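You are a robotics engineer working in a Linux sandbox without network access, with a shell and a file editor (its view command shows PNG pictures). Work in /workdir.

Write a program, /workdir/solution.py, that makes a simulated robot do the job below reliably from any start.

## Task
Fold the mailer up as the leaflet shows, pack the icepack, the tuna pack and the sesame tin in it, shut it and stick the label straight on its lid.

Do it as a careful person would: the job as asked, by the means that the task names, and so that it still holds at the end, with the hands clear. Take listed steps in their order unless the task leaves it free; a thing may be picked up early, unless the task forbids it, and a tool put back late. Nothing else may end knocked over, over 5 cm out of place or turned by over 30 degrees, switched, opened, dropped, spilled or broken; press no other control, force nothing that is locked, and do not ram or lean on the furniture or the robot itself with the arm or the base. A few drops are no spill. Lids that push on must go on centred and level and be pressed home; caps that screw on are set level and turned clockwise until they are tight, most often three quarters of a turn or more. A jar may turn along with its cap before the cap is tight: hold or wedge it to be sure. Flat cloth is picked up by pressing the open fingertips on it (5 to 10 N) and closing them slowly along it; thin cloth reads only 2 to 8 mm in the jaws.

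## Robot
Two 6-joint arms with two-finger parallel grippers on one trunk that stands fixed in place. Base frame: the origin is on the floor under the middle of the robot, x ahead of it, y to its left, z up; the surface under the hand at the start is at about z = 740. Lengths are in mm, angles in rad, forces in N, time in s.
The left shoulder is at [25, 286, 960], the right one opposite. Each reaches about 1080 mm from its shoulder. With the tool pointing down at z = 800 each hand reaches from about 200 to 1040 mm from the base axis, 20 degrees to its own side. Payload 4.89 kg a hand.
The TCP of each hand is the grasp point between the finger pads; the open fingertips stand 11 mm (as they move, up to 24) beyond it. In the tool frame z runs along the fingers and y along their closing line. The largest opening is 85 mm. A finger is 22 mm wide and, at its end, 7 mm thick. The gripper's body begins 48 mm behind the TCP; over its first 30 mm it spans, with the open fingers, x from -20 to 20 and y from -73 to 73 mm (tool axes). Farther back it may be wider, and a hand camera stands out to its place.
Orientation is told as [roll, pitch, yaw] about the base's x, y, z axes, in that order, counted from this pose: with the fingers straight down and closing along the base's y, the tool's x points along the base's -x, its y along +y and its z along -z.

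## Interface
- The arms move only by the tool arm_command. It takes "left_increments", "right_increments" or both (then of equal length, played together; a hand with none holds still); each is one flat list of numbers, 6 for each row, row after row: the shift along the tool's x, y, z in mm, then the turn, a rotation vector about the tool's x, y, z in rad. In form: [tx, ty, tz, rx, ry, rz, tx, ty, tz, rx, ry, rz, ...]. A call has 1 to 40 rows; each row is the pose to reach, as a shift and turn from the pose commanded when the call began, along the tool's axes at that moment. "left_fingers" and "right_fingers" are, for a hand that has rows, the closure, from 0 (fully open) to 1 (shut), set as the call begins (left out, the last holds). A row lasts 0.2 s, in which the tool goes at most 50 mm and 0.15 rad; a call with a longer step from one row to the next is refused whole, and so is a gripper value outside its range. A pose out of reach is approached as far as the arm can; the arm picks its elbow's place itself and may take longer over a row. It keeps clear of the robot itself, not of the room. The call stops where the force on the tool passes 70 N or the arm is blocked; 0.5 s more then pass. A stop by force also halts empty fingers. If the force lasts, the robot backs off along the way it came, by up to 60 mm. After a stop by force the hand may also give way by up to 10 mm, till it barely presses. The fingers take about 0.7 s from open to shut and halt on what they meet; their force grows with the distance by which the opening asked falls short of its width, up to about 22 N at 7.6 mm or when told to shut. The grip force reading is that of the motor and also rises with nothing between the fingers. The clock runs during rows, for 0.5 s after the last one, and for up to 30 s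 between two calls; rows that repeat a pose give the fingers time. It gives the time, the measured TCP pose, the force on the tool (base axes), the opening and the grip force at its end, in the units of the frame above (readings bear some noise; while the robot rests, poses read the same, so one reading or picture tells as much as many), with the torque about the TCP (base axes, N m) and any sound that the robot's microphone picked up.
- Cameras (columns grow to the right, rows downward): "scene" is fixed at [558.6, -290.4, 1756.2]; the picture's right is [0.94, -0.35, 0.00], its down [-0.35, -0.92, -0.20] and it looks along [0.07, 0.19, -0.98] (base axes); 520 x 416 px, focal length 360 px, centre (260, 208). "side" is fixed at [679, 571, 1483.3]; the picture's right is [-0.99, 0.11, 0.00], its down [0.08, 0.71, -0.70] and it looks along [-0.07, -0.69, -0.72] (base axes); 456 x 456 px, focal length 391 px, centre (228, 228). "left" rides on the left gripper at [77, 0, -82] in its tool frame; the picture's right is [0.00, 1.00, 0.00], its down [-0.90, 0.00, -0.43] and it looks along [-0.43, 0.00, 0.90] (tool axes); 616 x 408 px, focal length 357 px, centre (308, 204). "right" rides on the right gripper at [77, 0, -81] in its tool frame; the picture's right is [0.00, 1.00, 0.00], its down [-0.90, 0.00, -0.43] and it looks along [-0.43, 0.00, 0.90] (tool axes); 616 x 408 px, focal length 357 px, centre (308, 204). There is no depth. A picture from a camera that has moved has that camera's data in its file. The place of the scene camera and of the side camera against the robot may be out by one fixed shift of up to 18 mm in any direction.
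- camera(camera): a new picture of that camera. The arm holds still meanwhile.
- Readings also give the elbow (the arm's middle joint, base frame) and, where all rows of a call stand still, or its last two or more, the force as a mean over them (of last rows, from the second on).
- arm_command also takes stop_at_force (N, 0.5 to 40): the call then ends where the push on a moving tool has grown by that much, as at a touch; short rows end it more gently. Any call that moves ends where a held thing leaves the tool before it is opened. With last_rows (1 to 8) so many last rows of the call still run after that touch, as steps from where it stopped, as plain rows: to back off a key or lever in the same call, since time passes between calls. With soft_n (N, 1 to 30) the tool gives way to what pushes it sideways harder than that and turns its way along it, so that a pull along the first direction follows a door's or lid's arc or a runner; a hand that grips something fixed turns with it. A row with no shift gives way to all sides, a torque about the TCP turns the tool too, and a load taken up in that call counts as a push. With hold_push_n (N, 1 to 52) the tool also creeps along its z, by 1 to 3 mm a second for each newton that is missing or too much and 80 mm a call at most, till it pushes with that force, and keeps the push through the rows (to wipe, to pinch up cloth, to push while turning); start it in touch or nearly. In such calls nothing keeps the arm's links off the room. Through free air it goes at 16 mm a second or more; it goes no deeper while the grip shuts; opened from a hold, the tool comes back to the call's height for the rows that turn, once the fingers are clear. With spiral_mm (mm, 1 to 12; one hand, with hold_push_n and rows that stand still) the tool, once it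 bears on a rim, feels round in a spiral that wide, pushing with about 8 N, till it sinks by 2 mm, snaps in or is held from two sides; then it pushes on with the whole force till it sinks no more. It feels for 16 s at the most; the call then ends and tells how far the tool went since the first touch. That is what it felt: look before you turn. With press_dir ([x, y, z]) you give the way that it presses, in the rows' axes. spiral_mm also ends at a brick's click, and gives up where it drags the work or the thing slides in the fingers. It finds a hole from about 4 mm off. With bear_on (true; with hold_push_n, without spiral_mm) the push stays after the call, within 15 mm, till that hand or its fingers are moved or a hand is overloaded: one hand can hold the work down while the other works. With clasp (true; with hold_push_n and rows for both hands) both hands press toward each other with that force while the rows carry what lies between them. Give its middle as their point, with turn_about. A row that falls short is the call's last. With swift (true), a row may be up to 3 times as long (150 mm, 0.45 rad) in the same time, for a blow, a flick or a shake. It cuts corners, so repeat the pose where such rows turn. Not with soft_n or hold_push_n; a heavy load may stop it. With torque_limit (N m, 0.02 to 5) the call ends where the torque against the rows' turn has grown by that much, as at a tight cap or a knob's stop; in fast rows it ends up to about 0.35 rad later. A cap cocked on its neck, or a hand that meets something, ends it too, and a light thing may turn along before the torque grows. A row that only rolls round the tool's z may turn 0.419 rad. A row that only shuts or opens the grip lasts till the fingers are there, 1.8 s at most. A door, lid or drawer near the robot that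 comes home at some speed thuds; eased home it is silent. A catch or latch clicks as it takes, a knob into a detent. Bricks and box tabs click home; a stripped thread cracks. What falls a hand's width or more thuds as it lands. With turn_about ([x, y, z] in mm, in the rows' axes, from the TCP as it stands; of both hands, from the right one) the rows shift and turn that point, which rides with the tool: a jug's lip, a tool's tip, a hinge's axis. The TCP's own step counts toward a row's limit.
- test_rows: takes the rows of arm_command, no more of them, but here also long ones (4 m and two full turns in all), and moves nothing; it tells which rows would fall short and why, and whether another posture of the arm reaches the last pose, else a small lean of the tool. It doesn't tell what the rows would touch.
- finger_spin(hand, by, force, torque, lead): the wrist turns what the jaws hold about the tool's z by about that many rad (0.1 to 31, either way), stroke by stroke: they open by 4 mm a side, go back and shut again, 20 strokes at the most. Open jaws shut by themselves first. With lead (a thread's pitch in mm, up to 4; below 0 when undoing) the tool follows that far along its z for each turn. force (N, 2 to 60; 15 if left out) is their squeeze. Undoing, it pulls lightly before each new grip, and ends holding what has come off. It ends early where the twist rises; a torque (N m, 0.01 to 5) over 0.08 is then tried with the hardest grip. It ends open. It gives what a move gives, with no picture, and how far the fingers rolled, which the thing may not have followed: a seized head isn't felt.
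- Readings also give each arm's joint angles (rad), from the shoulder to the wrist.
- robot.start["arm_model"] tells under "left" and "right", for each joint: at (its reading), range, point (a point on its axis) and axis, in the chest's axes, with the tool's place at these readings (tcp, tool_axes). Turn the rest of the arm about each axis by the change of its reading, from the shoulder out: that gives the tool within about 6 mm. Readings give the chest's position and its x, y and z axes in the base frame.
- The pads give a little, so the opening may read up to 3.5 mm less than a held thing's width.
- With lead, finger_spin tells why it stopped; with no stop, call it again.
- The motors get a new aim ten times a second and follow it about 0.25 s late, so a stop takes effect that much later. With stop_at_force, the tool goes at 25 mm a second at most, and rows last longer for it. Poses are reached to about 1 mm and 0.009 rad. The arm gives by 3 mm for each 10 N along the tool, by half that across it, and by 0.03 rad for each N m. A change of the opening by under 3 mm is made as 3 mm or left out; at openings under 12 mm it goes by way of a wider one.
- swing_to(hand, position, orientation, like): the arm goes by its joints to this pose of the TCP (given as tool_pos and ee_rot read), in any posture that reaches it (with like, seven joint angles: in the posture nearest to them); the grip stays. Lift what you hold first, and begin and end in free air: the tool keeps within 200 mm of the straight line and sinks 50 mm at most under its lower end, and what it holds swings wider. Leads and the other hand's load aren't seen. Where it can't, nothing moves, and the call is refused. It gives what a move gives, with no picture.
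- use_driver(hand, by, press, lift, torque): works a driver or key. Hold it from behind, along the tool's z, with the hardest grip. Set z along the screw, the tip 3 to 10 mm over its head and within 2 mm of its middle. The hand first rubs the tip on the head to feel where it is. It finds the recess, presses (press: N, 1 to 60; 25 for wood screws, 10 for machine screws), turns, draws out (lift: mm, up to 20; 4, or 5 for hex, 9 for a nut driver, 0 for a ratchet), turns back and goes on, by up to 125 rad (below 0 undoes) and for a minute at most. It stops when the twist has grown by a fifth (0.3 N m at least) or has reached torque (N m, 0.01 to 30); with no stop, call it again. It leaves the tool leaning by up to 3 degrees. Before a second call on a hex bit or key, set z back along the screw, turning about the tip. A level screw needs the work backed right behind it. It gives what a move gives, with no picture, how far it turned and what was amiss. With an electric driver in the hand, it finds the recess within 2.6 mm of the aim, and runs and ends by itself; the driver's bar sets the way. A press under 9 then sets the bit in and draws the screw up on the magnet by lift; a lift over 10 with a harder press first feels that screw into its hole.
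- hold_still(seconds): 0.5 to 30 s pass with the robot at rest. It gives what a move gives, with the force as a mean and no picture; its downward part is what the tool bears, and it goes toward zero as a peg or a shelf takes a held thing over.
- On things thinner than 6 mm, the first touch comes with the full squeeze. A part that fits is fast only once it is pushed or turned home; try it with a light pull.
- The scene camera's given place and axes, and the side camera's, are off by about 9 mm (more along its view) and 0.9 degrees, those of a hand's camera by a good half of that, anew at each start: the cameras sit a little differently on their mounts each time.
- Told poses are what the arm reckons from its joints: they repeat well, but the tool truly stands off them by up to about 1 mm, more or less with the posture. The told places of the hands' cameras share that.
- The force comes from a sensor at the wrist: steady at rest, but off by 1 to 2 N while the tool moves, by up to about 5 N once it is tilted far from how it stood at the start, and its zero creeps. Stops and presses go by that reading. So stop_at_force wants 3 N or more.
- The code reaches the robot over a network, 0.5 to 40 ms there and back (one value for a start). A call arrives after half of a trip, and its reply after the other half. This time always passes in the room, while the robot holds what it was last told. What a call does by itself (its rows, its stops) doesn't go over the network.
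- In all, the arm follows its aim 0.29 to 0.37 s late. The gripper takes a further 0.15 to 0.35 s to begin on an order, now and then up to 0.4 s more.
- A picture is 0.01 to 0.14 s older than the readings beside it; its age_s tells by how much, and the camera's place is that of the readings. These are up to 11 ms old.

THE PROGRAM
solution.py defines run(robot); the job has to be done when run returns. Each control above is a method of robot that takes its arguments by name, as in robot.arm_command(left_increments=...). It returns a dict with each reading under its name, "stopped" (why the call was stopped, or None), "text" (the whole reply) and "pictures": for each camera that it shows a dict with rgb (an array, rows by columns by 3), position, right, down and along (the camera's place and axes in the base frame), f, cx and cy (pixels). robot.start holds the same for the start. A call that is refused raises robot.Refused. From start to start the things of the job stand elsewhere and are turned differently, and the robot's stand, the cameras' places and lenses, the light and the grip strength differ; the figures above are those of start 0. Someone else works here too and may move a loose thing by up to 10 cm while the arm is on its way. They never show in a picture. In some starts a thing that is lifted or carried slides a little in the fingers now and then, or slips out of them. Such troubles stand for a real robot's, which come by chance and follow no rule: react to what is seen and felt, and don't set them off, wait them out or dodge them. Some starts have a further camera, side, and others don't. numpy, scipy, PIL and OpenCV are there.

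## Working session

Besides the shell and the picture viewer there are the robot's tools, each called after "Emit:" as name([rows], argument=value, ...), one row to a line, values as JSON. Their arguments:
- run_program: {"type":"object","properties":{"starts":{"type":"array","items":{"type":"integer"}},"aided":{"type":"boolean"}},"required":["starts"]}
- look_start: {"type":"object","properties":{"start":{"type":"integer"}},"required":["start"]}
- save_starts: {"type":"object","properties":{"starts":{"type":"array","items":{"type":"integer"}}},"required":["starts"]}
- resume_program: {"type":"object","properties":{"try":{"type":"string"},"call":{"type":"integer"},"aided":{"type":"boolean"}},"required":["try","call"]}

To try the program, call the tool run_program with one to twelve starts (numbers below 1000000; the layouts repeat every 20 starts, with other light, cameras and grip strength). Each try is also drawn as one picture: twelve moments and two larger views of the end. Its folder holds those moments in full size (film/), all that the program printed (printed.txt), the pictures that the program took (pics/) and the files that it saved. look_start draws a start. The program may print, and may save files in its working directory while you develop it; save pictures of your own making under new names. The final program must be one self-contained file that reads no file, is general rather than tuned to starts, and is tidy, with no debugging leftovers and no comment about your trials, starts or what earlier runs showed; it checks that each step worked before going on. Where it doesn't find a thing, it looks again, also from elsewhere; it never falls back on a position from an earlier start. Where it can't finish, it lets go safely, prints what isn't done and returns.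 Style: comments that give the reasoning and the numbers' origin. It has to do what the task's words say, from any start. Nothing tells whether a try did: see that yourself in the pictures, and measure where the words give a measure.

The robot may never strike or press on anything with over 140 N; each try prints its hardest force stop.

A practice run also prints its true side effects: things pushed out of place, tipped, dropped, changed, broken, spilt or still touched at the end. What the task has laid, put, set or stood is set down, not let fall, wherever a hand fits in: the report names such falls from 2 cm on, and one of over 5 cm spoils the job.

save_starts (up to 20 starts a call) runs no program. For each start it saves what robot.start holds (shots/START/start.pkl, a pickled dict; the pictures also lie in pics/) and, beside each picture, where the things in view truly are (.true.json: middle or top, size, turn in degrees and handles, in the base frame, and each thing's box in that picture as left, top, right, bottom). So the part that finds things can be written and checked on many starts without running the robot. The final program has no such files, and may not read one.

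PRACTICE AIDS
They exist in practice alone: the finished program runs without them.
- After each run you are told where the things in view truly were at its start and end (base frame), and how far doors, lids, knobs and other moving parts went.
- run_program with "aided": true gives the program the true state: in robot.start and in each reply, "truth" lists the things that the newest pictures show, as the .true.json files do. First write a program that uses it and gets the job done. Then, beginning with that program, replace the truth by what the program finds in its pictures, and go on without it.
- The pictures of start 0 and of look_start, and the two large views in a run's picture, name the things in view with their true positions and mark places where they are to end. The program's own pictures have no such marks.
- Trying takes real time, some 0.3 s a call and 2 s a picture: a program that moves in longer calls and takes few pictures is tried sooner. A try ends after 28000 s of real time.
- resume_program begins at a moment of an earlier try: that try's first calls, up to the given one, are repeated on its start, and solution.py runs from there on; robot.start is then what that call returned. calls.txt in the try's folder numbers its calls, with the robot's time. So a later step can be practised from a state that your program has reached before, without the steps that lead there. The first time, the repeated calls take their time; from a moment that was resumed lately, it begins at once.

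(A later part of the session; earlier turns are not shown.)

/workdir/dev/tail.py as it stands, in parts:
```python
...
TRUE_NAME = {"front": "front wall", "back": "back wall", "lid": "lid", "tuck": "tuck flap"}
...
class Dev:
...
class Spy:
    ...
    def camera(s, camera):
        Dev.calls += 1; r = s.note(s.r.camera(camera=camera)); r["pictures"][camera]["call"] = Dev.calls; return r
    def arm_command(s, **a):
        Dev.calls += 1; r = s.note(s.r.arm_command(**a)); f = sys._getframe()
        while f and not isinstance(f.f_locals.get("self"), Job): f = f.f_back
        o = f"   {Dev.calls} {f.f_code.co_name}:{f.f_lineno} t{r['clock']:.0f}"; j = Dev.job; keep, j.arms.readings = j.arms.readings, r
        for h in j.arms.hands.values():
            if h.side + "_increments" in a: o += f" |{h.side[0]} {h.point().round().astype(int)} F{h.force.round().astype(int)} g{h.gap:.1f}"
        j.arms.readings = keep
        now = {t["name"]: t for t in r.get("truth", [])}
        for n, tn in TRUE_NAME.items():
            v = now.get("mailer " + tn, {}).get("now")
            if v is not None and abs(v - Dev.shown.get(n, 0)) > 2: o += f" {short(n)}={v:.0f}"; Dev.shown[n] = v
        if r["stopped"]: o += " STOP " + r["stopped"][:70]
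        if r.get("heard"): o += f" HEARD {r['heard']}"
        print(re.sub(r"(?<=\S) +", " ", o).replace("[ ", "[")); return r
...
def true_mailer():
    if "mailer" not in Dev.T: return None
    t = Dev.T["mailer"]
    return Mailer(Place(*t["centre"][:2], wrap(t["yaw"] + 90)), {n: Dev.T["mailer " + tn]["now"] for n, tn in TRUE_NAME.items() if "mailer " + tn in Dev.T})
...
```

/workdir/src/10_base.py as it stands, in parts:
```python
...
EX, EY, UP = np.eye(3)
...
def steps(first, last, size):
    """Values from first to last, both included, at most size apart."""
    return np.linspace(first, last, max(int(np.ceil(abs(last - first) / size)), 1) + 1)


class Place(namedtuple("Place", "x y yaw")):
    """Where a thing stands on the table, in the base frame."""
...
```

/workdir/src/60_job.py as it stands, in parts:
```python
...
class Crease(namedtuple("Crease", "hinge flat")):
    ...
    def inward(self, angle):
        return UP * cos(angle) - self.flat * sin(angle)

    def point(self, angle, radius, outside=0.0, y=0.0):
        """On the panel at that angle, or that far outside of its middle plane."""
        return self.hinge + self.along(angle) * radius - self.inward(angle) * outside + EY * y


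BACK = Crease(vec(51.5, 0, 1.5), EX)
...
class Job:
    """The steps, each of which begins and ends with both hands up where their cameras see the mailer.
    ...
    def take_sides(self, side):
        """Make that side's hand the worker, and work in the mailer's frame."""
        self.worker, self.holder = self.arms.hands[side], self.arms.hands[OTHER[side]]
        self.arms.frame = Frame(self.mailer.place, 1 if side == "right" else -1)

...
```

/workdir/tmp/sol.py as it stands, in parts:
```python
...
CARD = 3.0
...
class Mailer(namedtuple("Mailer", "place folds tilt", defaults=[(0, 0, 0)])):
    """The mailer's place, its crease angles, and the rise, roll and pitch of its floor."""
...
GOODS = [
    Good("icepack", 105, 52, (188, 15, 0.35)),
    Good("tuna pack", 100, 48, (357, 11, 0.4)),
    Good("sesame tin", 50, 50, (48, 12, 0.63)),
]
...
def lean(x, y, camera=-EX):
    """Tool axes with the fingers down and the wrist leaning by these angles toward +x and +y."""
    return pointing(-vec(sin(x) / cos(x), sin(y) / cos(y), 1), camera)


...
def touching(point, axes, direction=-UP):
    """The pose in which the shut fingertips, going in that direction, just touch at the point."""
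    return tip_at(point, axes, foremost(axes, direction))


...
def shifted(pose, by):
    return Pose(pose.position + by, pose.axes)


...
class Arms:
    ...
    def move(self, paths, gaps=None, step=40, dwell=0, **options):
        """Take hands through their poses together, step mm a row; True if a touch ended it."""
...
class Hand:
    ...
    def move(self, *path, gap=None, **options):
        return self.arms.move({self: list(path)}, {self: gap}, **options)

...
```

```bash
cd /workdir; cut -c1-210 runs/043_start43/log.txt
```

```text
   1 look_over_table:829 t2 |l [531 420 420] F[0 -1 0] g0.0 |r [531 -100 419] F[-1 0 0] g0.0
   4 look_over_table:829 t5 |l [531 180 419] F[-1 1 0] g0.0 |r [531 -340 419] F[0 0 0] g0.0
  survey@2 support=414 [535.6 -29.8  -3.4] err[ 5.6 -0.8 -0.4]  
  icepack@2 [797.5 205.1  40.7] ([795.0, 201.0, 752.0], 40.0, 0)
  tuna pack@2 [692.5 325.5  40.2] ([689.0, 328.0, 752.0], 40.0, 0)
  sesame tin@2 [748.6 263.3 -82.9] ([742.0, 265.0, 752.0], 40.0, 0)
   7 stand_by:822 t25 |l [-56 -151 280] F[1 0 3] g0.0 |r [-56 151 279] F[0 1 0] g0.0
   9 calibrate:897 t28 |l [18 4 204] F[-1 -1 0] g0.0 |r [-56 281 280] F[0 0 -1] g0.0
   11 calibrate:897 t33 |l [19 -41 201] F[1 0 2] g0.0 |r [-56 281 280] F[0 0 0] g0.0
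   13 stand_by:822 t36 |l [-56 151 280] F[0 0 2] g0.0 |r [-56 -151 279] F[0 0 -1] g0.0
   15 calibrate:897 t40 |l [-56 281 280] F[0 -1 2] g0.0 |r [19 5 205] F[-1 1 0] g0.0
   17 calibrate:897 t44 |l [-56 281 280] F[0 -1 2] g0.0 |r [19 -41 201] F[0 0 0] g0.0
  calibrate@8 support=986 [530.5 -29.   -3. ] err[0.5 0.  0. ]  {'left': array([ 2.2, -6.7, -6.9, -0. , -0. ,  0.4]), 'right': array([ 3.2, -3.3,  3.9, -0. ,  0. , -0.5])}
   19 stand_by:822 t48 |l [-56 151 280] F[1 0 1] g0.0 |r [-56 -151 279] F[-1 0 0] g0.0
  best place [500   0   0] 30.0 edge 400
  best place [500 -20   0] 29.2 edge 400
   20 stand_by:822 t50 |l [-56 151 280] F[1 0 2] g0.0 |r [-56 -151 279] F[0 0 0] g0.0
  look@21 seen=True misfit=0.001 0.3s [530.3 -28.7  -3. ] err[0.3 0.3 0. ] 
   23 stand_by:822 t51 |l [-56 151 280] F[1 0 2] g0.0 |r [-56 -151 279] F[-1 0 0] g0.0
   24 slide_blank:955 t54 |r [0 0 -4] F[0 0 0] g70.8
   25 slide_blank:956 t57 |r [0 1 -5] F[-2 0 8] g70.8
      moved: mailer [530.0, -29.0, 741.0] -93.0 -> [519.0, -19.0, 741.0] -93.0 tilt 0
   26 slide_blank:958 t58 |r [-10 10 -4] F[-1 1 0] g69.9 STOP stopped in row 4 (right hand): the held thing left the tool; the comma
      moved: mailer [519.0, -19.0, 741.0] -93.0 -> [506.0, -7.0, 741.0] -93.0 tilt 0
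   27 slide_blank:958 t60 |r [-29 27 -5] F[1 -1 7] g70.3
   28 slide_blank:959 t61 |r [-30 27 52] F[-1 0 0] g69.9
   29 stand_by:822 t63 |l [-56 151 279] F[1 -1 2] g0.0 |r [-55 -150 280] F[0 0 0] g0.0
  look@30 seen=True misfit=0.001 0.3s [505.9  -6.3  -2.5] err[-0.1  0.7  0.5] 
== fold_back_wall right call 31 t 63.4
   32 hold_down:911 t66 |l [-11 145 54] F[1 -1 3] g0.0
  check_unmoved@33 support=183 moved 0.3 
   34 hold_down:914 t67 |l [-10 145 10] F[2 -1 3] g0.0
   35 hold_down:915 t70 |l [-10 144 7] F[-5 -3 37] g0.0
   36 lift_by_edge:990 t75 |r [192 -97 6] F[0 0 0] g46.4
   37 lift_by_edge:991 t77 |r [192 -98 0] F[0 1 1] g46.4 STOP stopped in row 6 (right hand): the force on the tool changed by as muc
   38 lift_by_edge:992 t79 |r [185 -95 0] F[0 0 0] g46.4
   39 lift_by_edge:994 t81 |r [183 -95 0] F[4 -1 0] g47.2
   40 lift_by_edge:994 t83 |r [183 -95 0] F[5 -2 0] g47.2
   41 lift_by_edge:1001 t85 |r [176 -94 47] F[3 0 -1] g47.2 back=11 lid=8 rw=4
   42 lift_by_edge:1001 t88 |r [156 -94 88] F[4 -1 0] g47.2 back=25 lid=13 rw=6
   43 lift_by_edge:1001 t90 |r [124 -94 122] F[3 -3 2] g47.2 back=43
   44 lift_by_edge:1006 t91 |r [132 -93 132] F[-1 0 0] g46.4 back=10 lid=-2 rw=1
   45 fold_back_wall:1019 t92 |r [162 -133 142] F[-1 1 0] g0.0
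   46 fold_back_wall:1036 t96 |r [247 -59 13] F[0 -1 -1] g0.0 back=13
   47 fold_back_wall:1037 t101 |r [-34 -41 168] F[0 0 0] g0.0 back=114 lid=8 lt=3
   48 fold_back_wall:1039 t104 |r [34 29 50] F[1 0 2] g0.0 back=117 lid=1
   49 fold_back_wall:1040 t108 |r [10 29 32] F[8 -2 33] g0.0 back=149 lbe=-26 rbe=-25
   50 fold_back_wall:1041 t115 |r [100 -121 190] F[-1 1 0] g0.0 back=79 lbe=-10
   51 fold_back_wall:1043 t117 |r [40 -190 241] F[0 0 0] g0.0
   52 lift_holder:919 t119 |l [-11 144 24] F[1 -1 2] g0.0
   53 stand_by:822 t121 |l [-56 151 280] F[1 -1 1] g0.0 |r [-55 -150 280] F[0 -1 -1] g0.0 rbe=-10
  look@54 seen=True misfit=0.002 0.3s [505.4  -5.9  -2.9] err[0.4 1.1 0.1] 
== fold_front_wall right call 55 t 121.2
   56 hold_down:911 t124 |l [0 55 54] F[1 0 3] g0.0
  check_unmoved@57 support=172 moved 0.3 
   58 hold_down:914 t125 |l [0 55 9] F[2 -1 3] g0.0
   59 hold_down:915 t128 |l [1 55 7] F[-5 -1 37] g0.0
   60 lift_by_edge:990 t132 |r [-106 29 5] F[0 0 0] g46.0
   61 lift_by_edge:991 t134 |r [-105 30 -1] F[-1 0 0] g46.0 STOP stopped in row 6 (right hand): the force on the tool changed by as muc
   62 lift_by_edge:992 t136 |r [-98 29 -1] F[0 0 0] g46.0
   63 lift_by_edge:994 t138 |r [-96 29 -2] F[-9 0 0] g47.7
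   64 lift_by_edge:994 t140 |r [-96 29 -2] F[-12 -1 1] g47.7
   65 lift_by_edge:1001 t141 |r [-96 29 1] F[-3 0 0] g46.4 STOP stopped in row 3 (right hand): the held thing left the tool; the comma
   66 lift_by_edge:1001 t142 |r [-94 29 13] F[-11 0 -1] g47.2 front=12
   67 lift_by_edge:1001 t143 |r [-88 29 28] F[-12 -1 1] g47.7 front=25
   68 lift_by_edge:1001 t145 |r [-79 29 44] F[-11 -2 3] g47.7 front=40
   69 lift_by_edge:1006 t146 |r [-88 29 53] F[0 -1 -1] g46.0 front=14
   70 fold_front_wall:1060 t154 |r [-93 0 88] F[0 0 -1] g46.0 front=48
   71 lift_holder:919 t156 |l [1 55 22] F[1 0 2] g0.0
   72 hold_down:911 t157 |l [10 145 53] F[1 -1 2] g0.0
   73 hold_down:914 t159 |l [10 145 10] F[1 -1 3] g0.0
   74 hold_down:915 t161 |l [10 145 7] F[-6 -3 37] g0.0
   75 fold_front_wall:1069 t163 |r [-104 20 20] F[-1 0 -1] g0.0
   76 fold_front_wall:1072 t169 |r [-18 20 40] F[-2 1 2] g0.0 front=132
   77 fold_front_wall:1072 t170 |r [-14 20 35] F[-2 -2 7] g0.0 front=139 lfe=-4 rfe=-4
   78 fold_front_wall:1072 t172 |r [-11 20 32] F[-3 -3 16] g0.0 front=143 lfe=-12 rfe=-12
   79 fold_front_wall:1072 t173 |r [-10 20 29] F[-7 -3 18] g0.0 front=147 lfe=-21 rfe=-21
   80 fold_front_wall:1072 t174 |r [-8 20 27] F[-11 -4 19] g0.0 front=150 lfe=-28 rfe=-28
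   81 fold_front_wall:1075 t178 |r [-73 20 43] F[0 0 -1] g0.0 front=85 lfe=-11 rfe=-11
   82 fold_front_wall:1076 t179 |r [-103 19 103] F[0 -1 -1] g0.0
   83 lift_holder:919 t180 |l [10 144 23] F[1 0 2] g0.0
   84 stand_by:822 t184 |l [-56 150 281] F[1 -1 1] g0.0 |r [-55 -151 279] F[0 0 0] g0.0
  look@85 seen=True misfit=0.014 4.5s [507.3  -6.4  -2.4] err[ 0.3  0.6 -0.4] front=113(85) lfe=-5(-11) rfe=-4(-11)
== fold_ears right call 86 t 184.5
   87 hold_down:911 t190 |l [0 144 55] F[1 -1 3] g0.0
  check_unmoved@88 support=133 moved 0.1 
   89 hold_down:914 t192 |l [0 145 11] F[1 0 3] g0.0
   90 hold_down:915 t194 |l [0 144 7] F[-3 -3 29] g0.0
   91 fold_ears:1093 t197 |r [88 -104 21] F[-1 -1 0] g0.0
   92 fold_ears:1095 t203 |r [30 -55 13] F[-1 -2 0] g0.0 back=74 rbe=157
   93 fold_ears:1096 t206 |r [25 -103 19] F[-1 0 -1] g0.0 rbe=83
   94 fold_ears:1097 t207 |r [24 -153 49] F[-1 0 -1] g0.0
   95 fold_ears:1093 t209 |r [-88 -104 20] F[0 0 0] g0.0
   96 fold_ears:1095 t215 |r [-30 -55 13] F[0 -2 0] g0.0 front=79 rfe=160
   97 fold_ears:1096 t218 |r [-25 -103 19] F[-1 0 -1] g0.0 rfe=84
   98 fold_ears:1097 t219 |r [-25 -152 49] F[0 0 -1] g0.0
   99 lift_holder:919 t221 |l [0 144 27] F[1 -1 2] g0.0
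   100 stand_by:822 t223 |l [-55 152 280] F[1 0 1] g0.0 |r [-55 -151 279] F[0 -1 0] g0.0
  look@101 seen=True misfit=0.010 0.3s [508.3  -6.2  -2.5] err[ 1.3  0.8 -0.5] front=86(79) lfe=-4(-11)
== fold_ears left call 102 t 223.0
   103 hold_down:911 t226 |r [0 144 53] F[-1 0 0] g0.0
  check_unmoved@104 support=150 moved 3.4 
   105 hold_down:914 t228 |r [-1 145 9] F[0 0 0] g0.0
   106 hold_down:915 t230 |r [-1 145 7] F[-6 0 29] g0.0
   107 fold_ears:1093 t234 |l [88 -105 21] F[1 1 3] g0.0
   108 fold_ears:1095 t240 |l [31 -55 15] F[0 0 3] g0.0 lbe=158
   109 fold_ears:1096 t243 |l [25 -103 19] F[2 1 3] g0.0 lbe=83
   110 fold_ears:1097 t244 |l [25 -153 49] F[1 1 3] g0.0
   111 fold_ears:1093 t246 |l [-87 -105 21] F[2 1 3] g0.0
   112 fold_ears:1095 t252 |l [-30 -55 14] F[2 0 3] g0.0 lfe=158
   113 fold_ears:1096 t255 |l [-24 -103 20] F[2 1 3] g0.0 lfe=83
   114 fold_ears:1097 t256 |l [-25 -154 49] F[1 1 2] g0.0
   115 right_back_wall:1107 t261 |l [16 -34 197] F[2 1 1] g0.0 back=93 lid=16 tuck=3
   116 right_back_wall:1109 t263 |l [100 -35 199] F[-1 1 1] g0.0 lid=3
   117 right_back_wall:1110 t264 |l [100 -165 229] F[0 1 1] g0.0 back=80
   118 lift_holder:919 t266 |r [-1 144 26] F[0 1 -1] g0.0
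   119 stand_by:822 t270 |l [-55 -151 280] F[0 0 1] g0.0 |r [-56 152 280] F[0 1 0] g0.0
  look@120 seen=True misfit=0.016 3.0s [508.6  -6.4  -2.4] err[ 0.6  0.6 -0.4] front=84(79)
== fold_side_wall right call 121 t 269.5
   122 pinch_front_wall:925 t276 |l [-53 71 109] F[0 0 2] g58.8
  check_unmoved@123 support=173 moved 2.8 
   124 pinch_front_wall:927 t278 |l [-51 45 48] F[0 0 2] g58.8
   125 pinch_front_wall:928 t281 |l [-51 45 48] F[0 -1 2] g2.7 front=90 back=78
  best place [508.6  -6.4  -2.4] 33.7 edge 400
   126 fold_side_wall:1132 t283 |r [-7 -275 60] F[-1 0 0] g0.0
      moved: mailer [509.0, -5.0, 742.0] -92.0 -> [509.0, -4.0, 754.0] -92.0 tilt 8
   127 fold_side_wall:1133 t285 |l [-51 52 54] F[0 -1 2] g2.7 |r [-7 -255 10] F[0 0 -1] g0.0 lo=8
   128 fold_side_wall:1135 t286 |r [-8 -212 10] F[0 -1 0] g0.0
      moved: mailer [509.0, -4.0, 754.0] -92.0 -> [509.0, -5.0, 742.0] -92.0 tilt 0
   129 fold_side_wall:1137 t289 |l [-51 45 49] F[0 0 2] g2.7 |r [-8 -150 108] F[0 -2 -1] g0.0 lo=1 rfe=87 ro=60 rt=8 ri=7
   130 fold_side_wall:1141 t292 |r [-6 -190 79] F[0 -1 0] g85.3 rt=5 ri=4
   131 fold_side_wall:1142 t295 |r [-6 -69 42] F[0 -1 2] g85.3 rfe=90 rbe=91 ro=90 rt=51 ri=53
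   132 fold_side_wall:1148 t297 |r [-8 -60 40] F[0 0 1] g60.5 rt=66
   133 fold_side_wall:1148 t298 |r [-8 -64 30] F[0 0 1] g52.5 rt=72 ri=61
   134 fold_side_wall:1148 t300 |r [-8 -70 24] F[0 1 1] g41.6 rbe=89 ri=77
   135 fold_side_wall:1148 t301 |r [-8 -76 21] F[0 1 1] g28.8 rt=67 ri=94
   136 fold_side_wall:1148 t303 |r [-7 -80 19] F[1 1 0] g18.5 rt=63 ri=107 STOP stopped in row 3 (right hand): the held thing left the tool; the comma
   137 fold_side_wall:1148 t304 |r [-8 -81 19] F[1 2 2] g18.5
   138 fold_side_wall:1149 t306 |r [-8 -85 19] F[0 2 1] g9.2 ri=118
   139 fold_side_wall:1152 t308 |r [-7 -85 13] F[-9 -7 55] g9.2 rt=60
   140 fold_side_wall:1153 t310 |r [-7 -85 13] F[0 1 0] g9.2
   141 fold_side_wall:1154 t312 |r [-7 -85 13] F[0 1 0] g30.0 rt=53 ri=116
   142 fold_side_wall:1155 t313 |r [-8 -84 95] F[0 -1 0] g30.0 rfe=86 rbe=83 ro=51 rt=37 ri=70
   143 fold_side_wall:1157 t315 |r [6 -85 86] F[-2 -2 2] g9.7 ro=41 rt=40
   144 fold_side_wall:1158 t317 |r [7 -86 72] F[-3 -7 11] g10.1 ro=32 rt=56 ri=67
   145 fold_side_wall:1159 t318 |r [7 -84 99] F[-1 -2 2] g6.7 ro=45 rt=38 ri=58
      moved: mailer [510.0, -5.0, 742.0] -92.0 -> [517.0, 60.0, 743.0] -92.0 tilt 2
   146 release_front_wall:940 t320 |l [-51 44 49] F[1 0 2] g30.0 front=85 ro=19 rt=26 ri=52
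   147 release_front_wall:941 t322 |l [-51 80 108] F[0 -1 1] g30.0
      moved: mailer [517.0, 60.0, 743.0] -92.0 -> [431.0, -8.0, 851.0] -88.0 tilt 29
   148 stand_by:822 t325 |l [-56 151 280] F[0 -1 1] g0.0 |r [-56 -151 280] F[0 -1 -1] g3.1 ro=29 rt=16 ri=-10
  look@149 seen=False misfit=0.852 3.5s [508.6  -6.4  -2.4] err[77.6  1.6 -4.4] front=79(85) back=83(76) ro=90(29) rt=90(16) ri=90(-10)
      moved: mailer [431.0, -8.0, 851.0] -88.0 -> [353.0, -72.0, 809.0] -79.0 tilt 59
   151 stand_by:822 t330 |l [-56 151 279] F[1 0 2] g0.0 |r [-56 -150 280] F[0 0 -1] g3.1 back=75 ro=20 rt=12 ri=-26
  look@152 seen=False misfit=1.035 3.3s [431.  -8.   2.] err[78. 64. -9.] ro=90(20) rt=90(12) ri=90(-26)
      moved: mailer [353.0, -72.0, 809.0] -79.0 -> [298.0, -207.0, 794.0] -7.0 tilt 88
   154 stand_by:822 t335 |l [-56 151 280] F[1 -1 2] g0.0 |r [-57 -150 280] F[0 0 -1] g3.1 ro=3 rt=7 ri=-34
      moved: mailer [298.0, -207.0, 794.0] -7.0 -> [437.0, -136.0, 948.0] 22.0 tilt 98
   155 look_over_table:829 t339 |l [531 421 420] F[0 -1 0] g0.0 |r [531 -99 419] F[-1 0 0] g3.1 rt=12 ri=-20
      moved: mailer [437.0, -136.0, 948.0] 22.0 -> [436.0, -338.0, 947.0] -16.0 tilt 84
   158 look_over_table:829 t341 |l [531 180 419] F[0 0 0] g0.0 |r [531 -340 420] F[0 0 -1] g3.1 ro=9 rt=16 ri=-15
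  look@156 seen=False misfit=1.642 6.3s [353. -72.  11.] err[-83. 267. -63.] ro=90(9) rt=90(16) ri=90(-15)
      moved: mailer [436.0, -339.0, 947.0] -16.0 -> [443.0, -432.0, 845.0] 0.0 tilt 59
   161 stand_by:822 t350 |l [67 129 309] F[0 0 0] g0.0 |r [-40 -140 306] F[0 1 0] g3.1 back=72 ro=14 ri=-22
  !! SETBACK the right hand fell short of its pose
Stopped: the right hand fell short of its pose. Not done: folding, packing, shutting, labelling.
```

View /workdir/runs/043_start43/film.png

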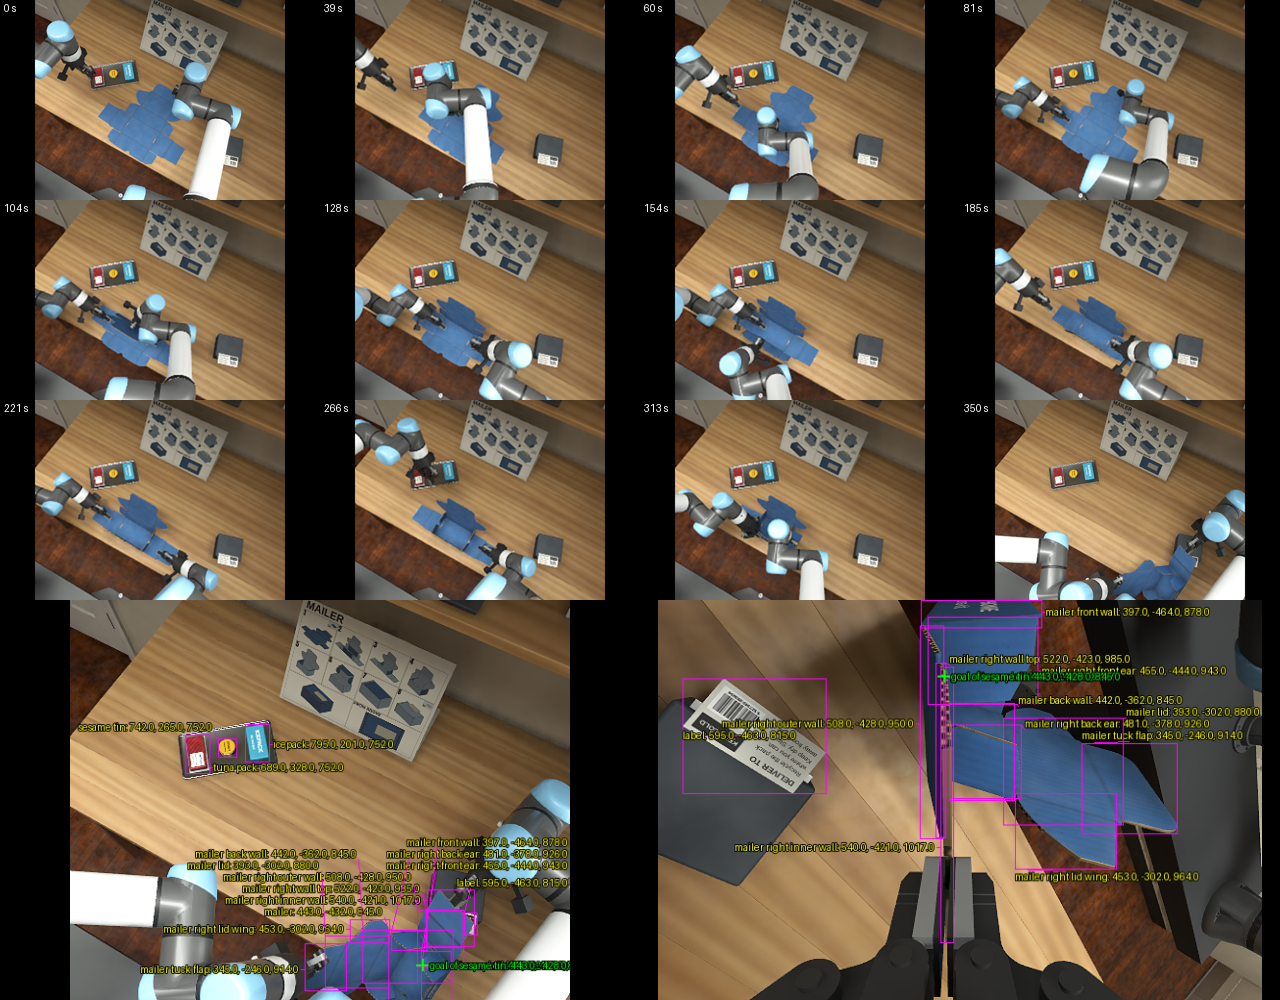

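```bash
cd /workdir; sed -n '1,64p' runs/042_start43/log.txt | cut -c1-200; cat dev/s1.py | cut -c1-260
```

```text
pose [530. -29.] -3.0
== back 0.0
edge: table 0.4 edge 1.6 [ 4.4 -2.1  0.3]
[lift] t=25 |W [146.8 -101.7 122.1] F[2.7 -2.3 1.3] g46.0 |M[-1. -0. 2.] -93 t0 BW=42 LID=13 Rwing=6
[free] t=28 |W [164.6 -133.4 143.3] F[-0.6 0.7 0.2] g0.0 |M[-1. -0. 2.] -93 t0 BW=10
[under] t=32 |W [246.5 -58.3 16.3] F[-0.4 -0.6 -0.3] g0.0 |M[-1. -0. 2.] -93 t0 BW=14
[120] t=37 |W [-34.8 -41.4 167.8] F[0.6 0.4 0.3] g0.0 |M[-1. -0. 2.] -93 t0 BW=114 LID=8 Ltop=3
[slid] t=40 |W [34.3 28.1 50.1] F[1.1 -1.3 2. ] g0.0 |M[-1. -0. 2.] -93 t0 BW=118 Ltop=3
[136] t=42 |W [19. 28.4 44.8] F[1.9 0.1 1.2] g0.0 |M[-1. -0. 2.] -93 t0 BW=134 Ltop=3
[144] t=44 |W [14.3 28.7 37.9] F[2.1 -0.1 12.8] g0.0 |M[-1. -0. 1.] -93 t0 BW=142 Lbe=-9 Ltop=3 Rbe=-9
[152] t=46 |W [11.9 28.6 33.6] F[6. 0.7 21.7] g0.0 |M[-1. -0. 1.] -93 t0 BW=147 Lbe=-21 Ltop=3 Rbe=-21
[160] t=47 |W [9.4 28.5 30.5] F[8.3 -0.5 29.7] g0.0 |M[-1. -0. 1.] -93 t0 BW=151 Lbe=-33 Ltop=3 Rbe=-33
[done] t=54 |W [99.4 -121.9 188.9] F[-0.4 0.2 0. ] g0.0 |M[-1. -0. 2.] -93 t0 BW=85 Lbe=-15 Ltop=3
[done] t=54 |W [99.4 -121.9 188.9] F[-0.4 0.2 0. ] g0.0 |M[-1. -0. 2.] -93 t0 BW=85 Lbe=-15 Ltop=3
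pose [529. -29.] -3.0
== front 54.1
!! short by 14.0 []
raised to 0.7
edge: table 0.4 edge 3.8 [-9.2 -0.1  2. ]
[lift] t=78 |W [-101. 28.3 45.3] F[-10.8 0.2 4. ] g48.3 |M[2. -1. 1.] -93 t0 FW=40 BW=85 Lbe=-15
[free] t=80 |W [-109.6 28.8 54.9] F[-0.8 0.9 -0.2] g47.2 |M[2. -1. 1.] -93 t0 FW=15 BW=85 Lbe=-15
[back] t=89 |W [-114.7 -0. 79.3] F[0. -0.3 0. ] g47.2 |M[2. -1. 1.] -93 t0 FW=48 BW=85 Lbe=-15
!! short by 15.0 []
[136] t=102 |W [-17.8 20.1 39.3] F[-2.6 -0.4 1.1] g0.0 |M[2. -1. 2.] -93 t0 FW=133 BW=84 Lbe=-15 Ltop=2
[141] t=103 |W [-14.7 20.3 34.8] F[-1.7 -0.8 7.6] g0.0 |M[2. -1. 1.] -93 t0 FW=138 BW=84 Lfe=-4 Lbe=-15 Ltop=2 Rfe=-4
[146] t=105 |W [-11.9 20.5 31.2] F[-4.1 -3.1 17. ] g0.0 |M[2. -1. 1.] -93 t0 FW=143 BW=84 Lfe=-13 Lbe=-15 Ltop=2 Rfe=-13
[150] t=106 |W [-10.5 20.6 28.8] F[-5.5 -3. 17.6] g0.0 |M[2. -1. 1.] -93 t0 FW=146 BW=84 Lfe=-20 Lbe=-15 Ltop=2 Rfe=-20
[154] t=108 |W [-8.8 20.4 26.6] F[-11.4 -1.6 19.2] g0.0 |M[2. -1. 1.] -93 t0 FW=150 BW=84 Lfe=-28 Lbe=-15 Ltop=2 Rfe=-28
[done] t=112 |W [-103.3 19.4 102.8] F[-0.7 0.3 -1.1] g0.0 |M[2. -1. 2.] -93 t0 FW=85 BW=84 Lfe=-11 Lbe=-15 Ltop=2 Rfe=-11
pose [531. -30.] -3.0
== ears 112.2
[90] t=122 |W [16.1 -90.2 14.8] F[0.1 -1.6 0.1] g0.0 |M[0. 0. 2.] -93 t0 Lfe=-11 Lbe=-15 Ltop=2 Rfe=-11 Rbe=89
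[162] t=125 |W [29.2 -54.7 13.5] F[-1.3 -1.2 0.1] g0.0 |M[0. 0. 2.] -93 t0 BW=81 Lfe=-11 Lbe=-15 Ltop=2 Rfe=-11 Rbe=159
[ear] t=129 |W [24.5 -152.8 48.3] F[-1.4 0.1 -1.1] g0.0 |M[0. 0. 2.] -93 t0 Lfe=-11 Lbe=-15 Ltop=2 Rbe=84
[90] t=135 |W [-17. -89.7 15.1] F[-1.3 -1.7 -0.1] g0.0 |M[0. 0. 2.] -93 t0 Lfe=-11 Lbe=-15 Ltop=2 Rfe=89 Rbe=84
[162] t=138 |W [-29.9 -54.3 12.9] F[0.2 -0.8 0.4] g0.0 |M[0. 0. 2.] -93 t0 FW=79 Lfe=-11 Lbe=-15 Ltop=2 Rfe=161 Rbe=84
[ear] t=142 |W [-25.3 -152.7 48.4] F[-0.4 -0.5 -0.8] g0.0 |M[0. 0. 2.] -93 t0 Lfe=-11 Lbe=-15 Ltop=2 Rfe=85 Rbe=83
pose [531.  -30.1] -2.7
!! short by 13.0 []
[90] t=156 |W [15.8 -89.8 15.4] F[2.5 -0.4 2.6] g0.0 |M[-0. -0. 1.] -93 t0 Lfe=-11 Lbe=89 Rfe=85 Rbe=83
[162] t=159 |W [28.8 -54. 13.7] F[0.6 -0.4 3. ] g0.0 |M[-0. -0. 1.] -93 t0 BW=79 Lfe=-11 Lbe=158 Rfe=85 Rbe=83
[ear] t=163 |W [25.6 -152.6 48.4] F[1.6 1. 2.5] g0.0 |M[-0. -0. 1.] -93 t0 Lbe=83 Rfe=85 Rbe=83
[90] t=170 |W [-16. -90.6 15. ] F[0.9 -0.4 3. ] g0.0 |M[-0. -0. 1.] -93 t0 Lfe=88 Lbe=83 Rfe=85 Rbe=83
[162] t=174 |W [-30.1 -53.9 13.1] F[2.7 -0.1 3.2] g0.0 |M[-0. -0. 1.] -93 t0 FW=79 Lfe=160 Lbe=83 Rfe=85 Rbe=83
[ear] t=178 |W [-25. -152.1 48.4] F[1.7 0.8 2.5] g0.0 |M[-0. -0. 1.] -93 t0 Lfe=87 Lbe=83 Rfe=85 Rbe=83
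pose [531.  -30.2] -2.7
== nudge 177.9
[nudge] t=183 |W [13.9 -32.4 196.2] F[2.2 0.2 0.8] g0.0 |M[-0. -0. 2.] -93 t0 BW=93 LID=17 TUCK=3 Rfe=85 Rbe=83
[nudged] t=186 |W [85.2 -162.4 230.9] F[0.4 0.8 1.2] g0.0 |M[-0. -0. 1.] -93 t0 FW=78 BW=86 Rfe=85 Rbe=83
!! short by 9.0 []
== side1 190.8
[pinched] t=199 |H [-51.5 44.3 47.9] F[0.2 -0.1 2.2] g2.7 |M[-0. 1. 2.] -93 t0 FW=90 BW=84 LID=4 Lfe=87 Lbe=83 Rfe=85
[rolled] t=204 |H [-51.6 51.7 53.5] F[0.8 -0.9 2.9] g2.7 |M[-0. 2. 14.] -93 t8 FW=90 BW=83 LID=4 Lfe=87 Lbe=83 Lout=8
[up] t=208 |W [-7.6 -149.1 108.2] F[-0.4 -1. -0.4] g0.0 |H [-51.1 44.8 48.3] F[0.1 -0.3 3.6] g2.7 |M[-0. 1. 2.] -93 t0 FW=90 Lfe=87 Lbe=83 Rfe=87 Rbe=83 Rout=60 Rtop=8 Rin=7
[opened] t=211 |W [-6.9 -190.3 79. ] F[-0.2 -0.6 -0.1] g84.8 |M[-0. 1. 2.] -93 t0 FW=90 BW=82 Lfe=87 Lbe=83 Rfe=87 Rout=60 Rtop=5 Rin=4
[190] t=214 |W [-6.5 -68.5 42.3] F[0.4 -0.2 1.4] g85.3 |M[-0. 1. 2.] -93 t0 FW=90 BW=82 Lfe=87 Lbe=83 Rfe=90 Rbe=90 Rout=90 Rtop=84 Rin=15
[pinch] t=224 |W [-8.1 -84.7 20.2] F[-0.9 1.6 5.4] g9.2 |M[-0. 0. 2.] -93 t0 FW=90 Lfe=87 Lbe=83 Rfe=90 Rbe=90 Rout=90 Rtop=71 Rin=109
   ~~ heard: click
[slip] t=227 |W [-6.1 -84.4 6.3] F[-5.1 -2.6 40.4] g9.2 |M[-0. 1. 2.] -93 t0 FW=90 BW=88 Lfe=87 Lbe=83 Rfe=90 Rbe=90 Rout=90 Rtop=92 Rin=88 heard:click
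[open] t=232 |W [-7.7 -83.9 94.8] F[-1. -0. -0.3] g30.4 |M[-0. 1. 2.] -93 t0 FW=90 LID=4 Lfe=87 Lbe=83 Rfe=90 Rbe=89 Rout=90 Rtop=92 Rin=87
[seat] t=236 |W [8. -83. 73.6] F[-3.1 -0.2 13. ] g0.0 |M[-0. 1. 2.] -93 t0 FW=90 LID=2 Lfe=87 Lbe=83 Rfe=90 Rbe=90 Rout=90 Rtop=92 Rin=87
pose [531.  -28.9] -2.7
[end] t=246 |W [-9.5 -230.8 170.4] F[-0.6 -0.4 -0.5] g0.0 |M[-0. -0. 1.] -93 t0 Lfe=87 Lbe=83 Rfe=90 Rout=90 Rtop=92 Rin=87
== side-1 245.7
def back_wall(b):
    e=EX; Hn=V(51.5,-102,1.5); RH=lean(0,50)
    n_in=unit((-0.945,0.326,0)); R=frame(-unit(UP-n_in*np.tan(rad(5))),x=(0.326,0.945,0))
    b.go({H:[Q((-10,140,100),RH,-UP)],W:[Q((120,-150,180),lean(0,0,(-1,1,0)),-UP)]},{H:0,W:45})
    b.hold(-10,156,RH,45)
    off=b.edge_lift(Hn,e,155.5,n_in,R,51,5,via=[Q((190,-105,120),R,-UP)])
    b.rel(W,(30,-40,10),gap=0); b.log('free')
    def Rp(a): return lean(np.interp(a,(40,90,125,150),(0,15,12,0)),np.interp(a,(50,110),(-50,-20)),(0,1,0))
    def push(a,r=195,y=-50,out=1.5): return Q(arc(V(51.5,y,1.5),e,a,r,out),Rp(a),inward(e,max(a,90)))
    def under(a): return P(arc(V(51.5,np.interp(a,(40,90),(-58,-50)),1.5),e,a,195,14),Rp(a))
    b.mv(W,[P((246,-105,100),Rp(0)),P((246,-95,16),Rp(0)),P((246,-58,16),Rp(0))],step=25,hold=1); b.log('under')
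    b.mv(W,[under(a) for a in np.arange(12,86,6)]+[push(a) for a in np.arange(90,121,6)],step=25,hold=1); b.log('120')
    b.mv(W,[push(120,150,-30),push(120,80,10),push(120,58,20)],step=20,hold=1); b.log('slid')
    a=120
    def over(a): p,R=push(a,58,20); return p-UP*np.interp(a,(137,146),(0,8)),R
    for A in (136,144,152,160):
        b.mv(W,[over(x) for x in np.arange(a+4,A+1,4)],step=6,hold=3); b.log(A); a=A
    b.snap('side')
    b.mv(W,[over(a) for a in np.arange(154,119,-6)]+[push(120,80,0),push(120,150,-30),push(120)]+[push(a) for a in np.arange(112,79,-8)]+[push(80,y=-130)],step=20,hold=1)
    b.log('done'); b.snap('scene','side'); b.log('done')
```

```bash
cd /workdir; cat >> dev/tail.py <<'EOF_SRC'
def resumed(robot, side, mounts=None, place=None, folds=None):
    j = Job(robot)
    for c in ("scene",): robot.camera(c)
    t = true_mailer(); j.mailer = Mailer(Place(*place) if place else t.place, {n: a for n, a in {**t.folds, **(folds or {})}.items() if abs(a) > 5})
    for h, m in (mounts or {}).items(): j.arms.hands[h].mount[:] = m
    j.goods = {g: Place(*Dev.T[g.name]["centre"][:2], Dev.T[g.name]["yaw"]) if g.name in Dev.T else None for g in GOODS}
    if "label" in Dev.T: j.label = Place(*Dev.T["label"]["centre"][:2], Dev.T["label"]["yaw"] + 90)
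    class Still:
        def best_place(s, sweeps, now): return now, 0
    j.room = Still(); j.take_sides(side)
    for h in j.arms.hands.values(): h.loaded = np.linalg.norm(h.force) > 6
    return j
def tell(*names): print("    >>", {n: Dev.T["mailer " + TRUE_NAME[n]]["now"] for n in names})
EOF_SRC
cat > tmp/x.py <<'EOF_SRC'
def DEV_RUN(robot):
    j = resumed(robot, "right", place=(505.9, -6.3, -2.5)); w = j.worker
    def axes(a): return lean(np.interp(a, (40, 90, 125, 150), (0, 15, 12, 0)), np.interp(a, (50, 110), (-50, -20)), EY)
    def push(a, radius=195, y=-50): return touching(BACK.point(a, radius, CARD / 2, y), axes(a), BACK.inward(max(a, 90)))
    def on_wall(a): return shifted(push(a, 58, 20), -UP * np.interp(a, (137, 146), (0, 8)))
    for peak, dwell in ((160, 1), (160, 10), (160, 39), (168, 1), (168, 39), (176, 10)):
        w.move(*map(on_wall, steps(124, peak, 3)), step=6); w.move(w.aim, dwell=dwell); tell("back", "right back ear")
        w.move(*map(on_wall, steps(peak, 120, 6)), push(120, 80, 10), push(120, 150, -30), *map(push, range(120, 60, -8)), step=20, dwell=3); tell("back", "right back ear")
        w.move(w.aim, dwell=25); tell("back")
        w.move(*map(push, range(64, 121, 8)), push(120, 150, -30), push(120, 80, 10), on_wall(120), step=20)
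EOF_SRC
dev/build truth tmp/x.py
```

```text
loads
```

Emit:
resume_program(try="043_start43", call=48, aided=true)

```text
start 43: the program ran to its end; ended at 107 s after 2 calls; force stops 0; side effects: kit box back is still touched; kit box left side is still touched; picture: runs/044_start43/film.png
truly, at the start (base frame, mm): mailer middle [530.0, -29.0, 741.0], turned -93.0 degrees; icepack middle [795.0, 201.0, 752.0], turned -140.0 degrees; mailer inside top [534.0, -29.0, 743.0], turned -93.0 degrees; tuna pack middle [689.0, 328.0, 752.0], turned -140.0 degrees; sesame tin middle [742.0, 265.0, 752.0], turned -140.0 degrees; label middle [595.0, -463.0, 815.0], turned -75.0 degrees; mailer right lid wing middle [695.0, -141.0, 741.0], turned to 0.0 degrees (shut 90.0, open 0.0); mailer right back ear middle [609.0, -141.0, 741.0], turned to 0.0 degrees (shut 90.0, open 0.0); mailer lid middle [701.0, -38.0, 741.0], turned to -0.0 degrees (shut 90.0, open 0.0); mailer tuck flap middle [782.0, -42.0, 741.0], turned to -0.0 degrees (shut 90.0, open 0.0); mailer back wall middle [616.0, -34.0, 741.0], turned to -0.0 degrees (shut 90.0, open 0.0); mailer right wall top middle [521.0, -191.0, 741.0], turned to -0.0 degrees (shut 90.0, open 0.0); mailer right outer wall middle [523.0, -153.0, 741.0], turned to -0.0 degrees (shut 90.0, open 0.0); mailer right inner wall middle [520.0, -228.0, 741.0], turned to -0.0 degrees (shut 90.0, open 0.0); label feeder middle [653.0, -447.0, 777.0], turned -75.0 degrees; mailer left inner wall middle [540.0, 170.0, 741.0], turned to -0.0 degrees (shut 90.0, open 0.0)
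truly, at the end (base frame, mm): mailer middle [505.0, -7.0, 741.0], turned -93.0 degrees; icepack middle [795.0, 201.0, 752.0], turned -140.0 degrees; mailer inside top [509.0, -7.0, 743.0], turned -93.0 degrees; tuna pack middle [689.0, 328.0, 752.0], turned -140.0 degrees; sesame tin middle [742.0, 265.0, 752.0], turned -140.0 degrees; label middle [595.0, -463.0, 815.0], turned -75.0 degrees; mailer left wall top middle [513.0, 155.0, 742.0], turned to 2.5 degrees (shut 90.0, open 0.0); mailer left inner wall middle [515.0, 192.0, 743.0], turned to -0.0 degrees (shut 90.0, open 0.0); mailer back wall middle [527.0, -8.0, 761.0], turned to 146.7 degrees (shut 90.0, open 0.0); mailer left outer wall middle [511.0, 117.0, 741.0], turned to -0.1 degrees (shut 90.0, open 0.0); mailer lid middle [456.0, -4.0, 807.0], turned to 0.8 degrees (shut 90.0, open 0.0); mailer left back ear middle [538.0, 98.0, 766.0], turned to -19.0 degrees (shut 90.0, open 0.0); mailer left lid wing middle [462.0, 98.0, 806.0], turned to 0.0 degrees (shut 90.0, open 0.0); mailer left front ear middle [426.0, 105.0, 742.0], turned to 1.1 degrees (shut 90.0, open 0.0); mailer front wall middle [419.0, -2.0, 742.0], turned to 0.0 degrees (shut 90.0, open 0.0); mailer right back ear middle [527.0, -114.0, 766.0], turned to -18.8 degrees (shut 90.0, open 0.0)
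truly, parts that move: mailer right lid wing turns from 90 (shut) to 0 (open) degrees: 0 at the start, 0 to 6.4 on the way, 0.9 at the end; mailer right back ear turns from 90 (shut) to 0 (open) degrees: 0 at the start, -18.8 to 0 on the way, -18.8 at the end; mailer lid turns from 90 (shut) to 0 (open) degrees: -0 at the start, -2 to 13 on the way, 0.8 at the end; mailer tuck flap turns from 90 (shut) to 0 (open) degrees: -0 at the start, -0 to 0.2 on the way, 0.2 at the end; mailer back wall turns from 90 (shut) to 0 (open) degrees: -0 at the start, -0 to 146.7 on the way, 146.7 at the end; mailer right wall top turns from 90 (shut) to 0 (open) degrees: -0 at the start, -0 to -0 on the way, 0 at the end; mailer right outer wall turns from 90 (shut) to 0 (open) degrees: -0 at the start, -0 to -0 on the way, 0 at the end; mailer right inner wall turns from 90 (shut) to 0 (open) degrees: -0 at the start, -0 to -0 on the way, 0 at the end
AttributeError: 'NoneType' object has no attribute 'f_code'
```

```bash
cd /workdir; cut -c1-150 $(ls -d runs/* | tail -1)/log.txt
```

```text
Traceback (most recent call last):
  File "solution.py", line 1626, in run
    try: (DEV_RUN or _run)(Spy(robot))
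         ~~~~~~~~~~~~~~~~~^^^^^^^^^^^^
  File "solution.py", line 1652, in DEV_RUN
    w.move(*map(on_wall, steps(124, peak, 3)), step=6); w.move(w.aim, dwell=dwell); tell("back", "right back ear")
    ~~~~~~^^^^^^^^^^^^^^^^^^^^^^^^^^^^^^^^^^^^^^^^^^^^
  File "solution.py", line 650, in move
    return self.arms.move({self: list(path)}, {self: gap}, **options)
           ~~~~~~~~~~~~~~^^^^^^^^^^^^^^^^^^^^^^^^^^^^^^^^^^^^^^^^^^^^
  File "solution.py", line 561, in move
    stopped = self.send(hands, rows[:40], options)
  File "solution.py", line 594, in send
    self.readings = self.robot.arm_command(**increments, **options)
                    ~~~~~~~~~~~~~~~~~~~~~~^^^^^^^^^^^^^^^^^^^^^^^^^
  File "solution.py", line 1559, in arm_command
    o = f"   {Dev.calls} {f.f_code.co_name}:{f.f_lineno} t{r['clock']:.0f}"; j = Dev.job; keep, j.arms.readings = j.arms.readings, r
                          ^^^^^^^^
AttributeError: 'NoneType' object has no attribute 'f_code'
```

```bash
cd /workdir; sed -i 's/while f and not isinstance(f.f_locals.get("self"), Job): f = f.f_back/while not isinstance(f.f_locals.get("self"), Job) and f.f_code.co_name != "DEV_RUN": f = f.f_back/' dev/tail.py; dev/build truth tmp/x.py; cat > dev/last <<'EOF_SRC'
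#!/bin/bash
cd /workdir; d=$(ls -d runs/* | tail -1); cut -c1-${1:-170} $d/log.txt
EOF_SRC
chmod +x dev/last
```

```text
loads
```

Emit:
resume_program(try="043_start43", call=48, aided=true)

```text
start 43: the program ran to its end; ended at 269 s after 31 calls; force stops 0; side effects: kit box back is still touched; kit box left side is still touched; picture: runs/045_start43/film.png
truly, at the start (base frame, mm): mailer middle [530.0, -29.0, 741.0], turned -93.0 degrees; icepack middle [795.0, 201.0, 752.0], turned -140.0 degrees; mailer inside top [534.0, -29.0, 743.0], turned -93.0 degrees; tuna pack middle [689.0, 328.0, 752.0], turned -140.0 degrees; sesame tin middle [742.0, 265.0, 752.0], turned -140.0 degrees; label middle [595.0, -463.0, 815.0], turned -75.0 degrees; mailer right lid wing middle [695.0, -141.0, 741.0], turned to 0.0 degrees (shut 90.0, open 0.0); mailer right back ear middle [609.0, -141.0, 741.0], turned to 0.0 degrees (shut 90.0, open 0.0); mailer lid middle [701.0, -38.0, 741.0], turned to -0.0 degrees (shut 90.0, open 0.0); mailer tuck flap middle [782.0, -42.0, 741.0], turned to -0.0 degrees (shut 90.0, open 0.0); mailer back wall middle [616.0, -34.0, 741.0], turned to -0.0 degrees (shut 90.0, open 0.0); mailer right wall top middle [521.0, -191.0, 741.0], turned to -0.0 degrees (shut 90.0, open 0.0); mailer right outer wall middle [523.0, -153.0, 741.0], turned to -0.0 degrees (shut 90.0, open 0.0); mailer right inner wall middle [520.0, -228.0, 741.0], turned to -0.0 degrees (shut 90.0, open 0.0); label feeder middle [653.0, -447.0, 777.0], turned -75.0 degrees; mailer left inner wall middle [540.0, 170.0, 741.0], turned to -0.0 degrees (shut 90.0, open 0.0)
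truly, at the end (base frame, mm): mailer middle [505.0, -6.0, 742.0], turned -93.0 degrees; icepack middle [795.0, 201.0, 752.0], turned -140.0 degrees; mailer inside top [509.0, -7.0, 743.0], turned -93.0 degrees; tuna pack middle [689.0, 328.0, 752.0], turned -140.0 degrees; sesame tin middle [742.0, 265.0, 752.0], turned -140.0 degrees; label middle [595.0, -463.0, 815.0], turned -75.0 degrees; mailer left wall top middle [514.0, 155.0, 742.0], turned to 2.4 degrees (shut 90.0, open 0.0); mailer left inner wall middle [516.0, 193.0, 743.0], turned to -0.0 degrees (shut 90.0, open 0.0); mailer back wall middle [539.0, -8.0, 772.0], turned to 119.3 degrees (shut 90.0, open 0.0); mailer left outer wall middle [512.0, 117.0, 741.0], turned to -0.1 degrees (shut 90.0, open 0.0); mailer lid middle [497.0, -6.0, 846.0], turned to 0.6 degrees (shut 90.0, open 0.0); mailer left back ear middle [560.0, 92.0, 779.0], turned to -45.3 degrees (shut 90.0, open 0.0); mailer left front ear middle [426.0, 106.0, 742.0], turned to 1.1 degrees (shut 90.0, open 0.0); mailer left lid wing middle [504.0, 97.0, 845.0], turned to 0.0 degrees (shut 90.0, open 0.0); mailer right back ear middle [549.0, -110.0, 779.0], turned to -45.3 degrees (shut 90.0, open 0.0); mailer right lid wing middle [492.0, -108.0, 845.0], turned to 0.9 degrees (shut 90.0, open 0.0)
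truly, parts that move: mailer right lid wing turns from 90 (shut) to 0 (open) degrees: 0 at the start, 0 to 0.9 on the way, 0.9 at the end; mailer right back ear turns from 90 (shut) to 0 (open) degrees: 0 at the start, -78.8 to 0 on the way, -45.3 at the end; mailer lid turns from 90 (shut) to 0 (open) degrees: -0 at the start, -0 to 1.4 on the way, 0.6 at the end; mailer tuck flap turns from 90 (shut) to 0 (open) degrees: -0 at the start, -0 to 0.2 on the way, 0.2 at the end; mailer back wall turns from 90 (shut) to 0 (open) degrees: -0 at the start, -0 to 163.7 on the way, 119.3 at the end; mailer right wall top turns from 90 (shut) to 0 (open) degrees: -0 at the start, -0 to -0 on the way, -0 at the end; mailer right outer wall turns from 90 (shut) to 0 (open) degrees: -0 at the start, -0 to -0 on the way, -0 at the end; mailer right inner wall turns from 90 (shut) to 0 (open) degrees: -0 at the start, -0 to -0 on the way, -0 at the end
   31 DEV_RUN:1655 t269 |r [33 29 49] F[0 0 1] g0.0 back=119 rbe=-45
```

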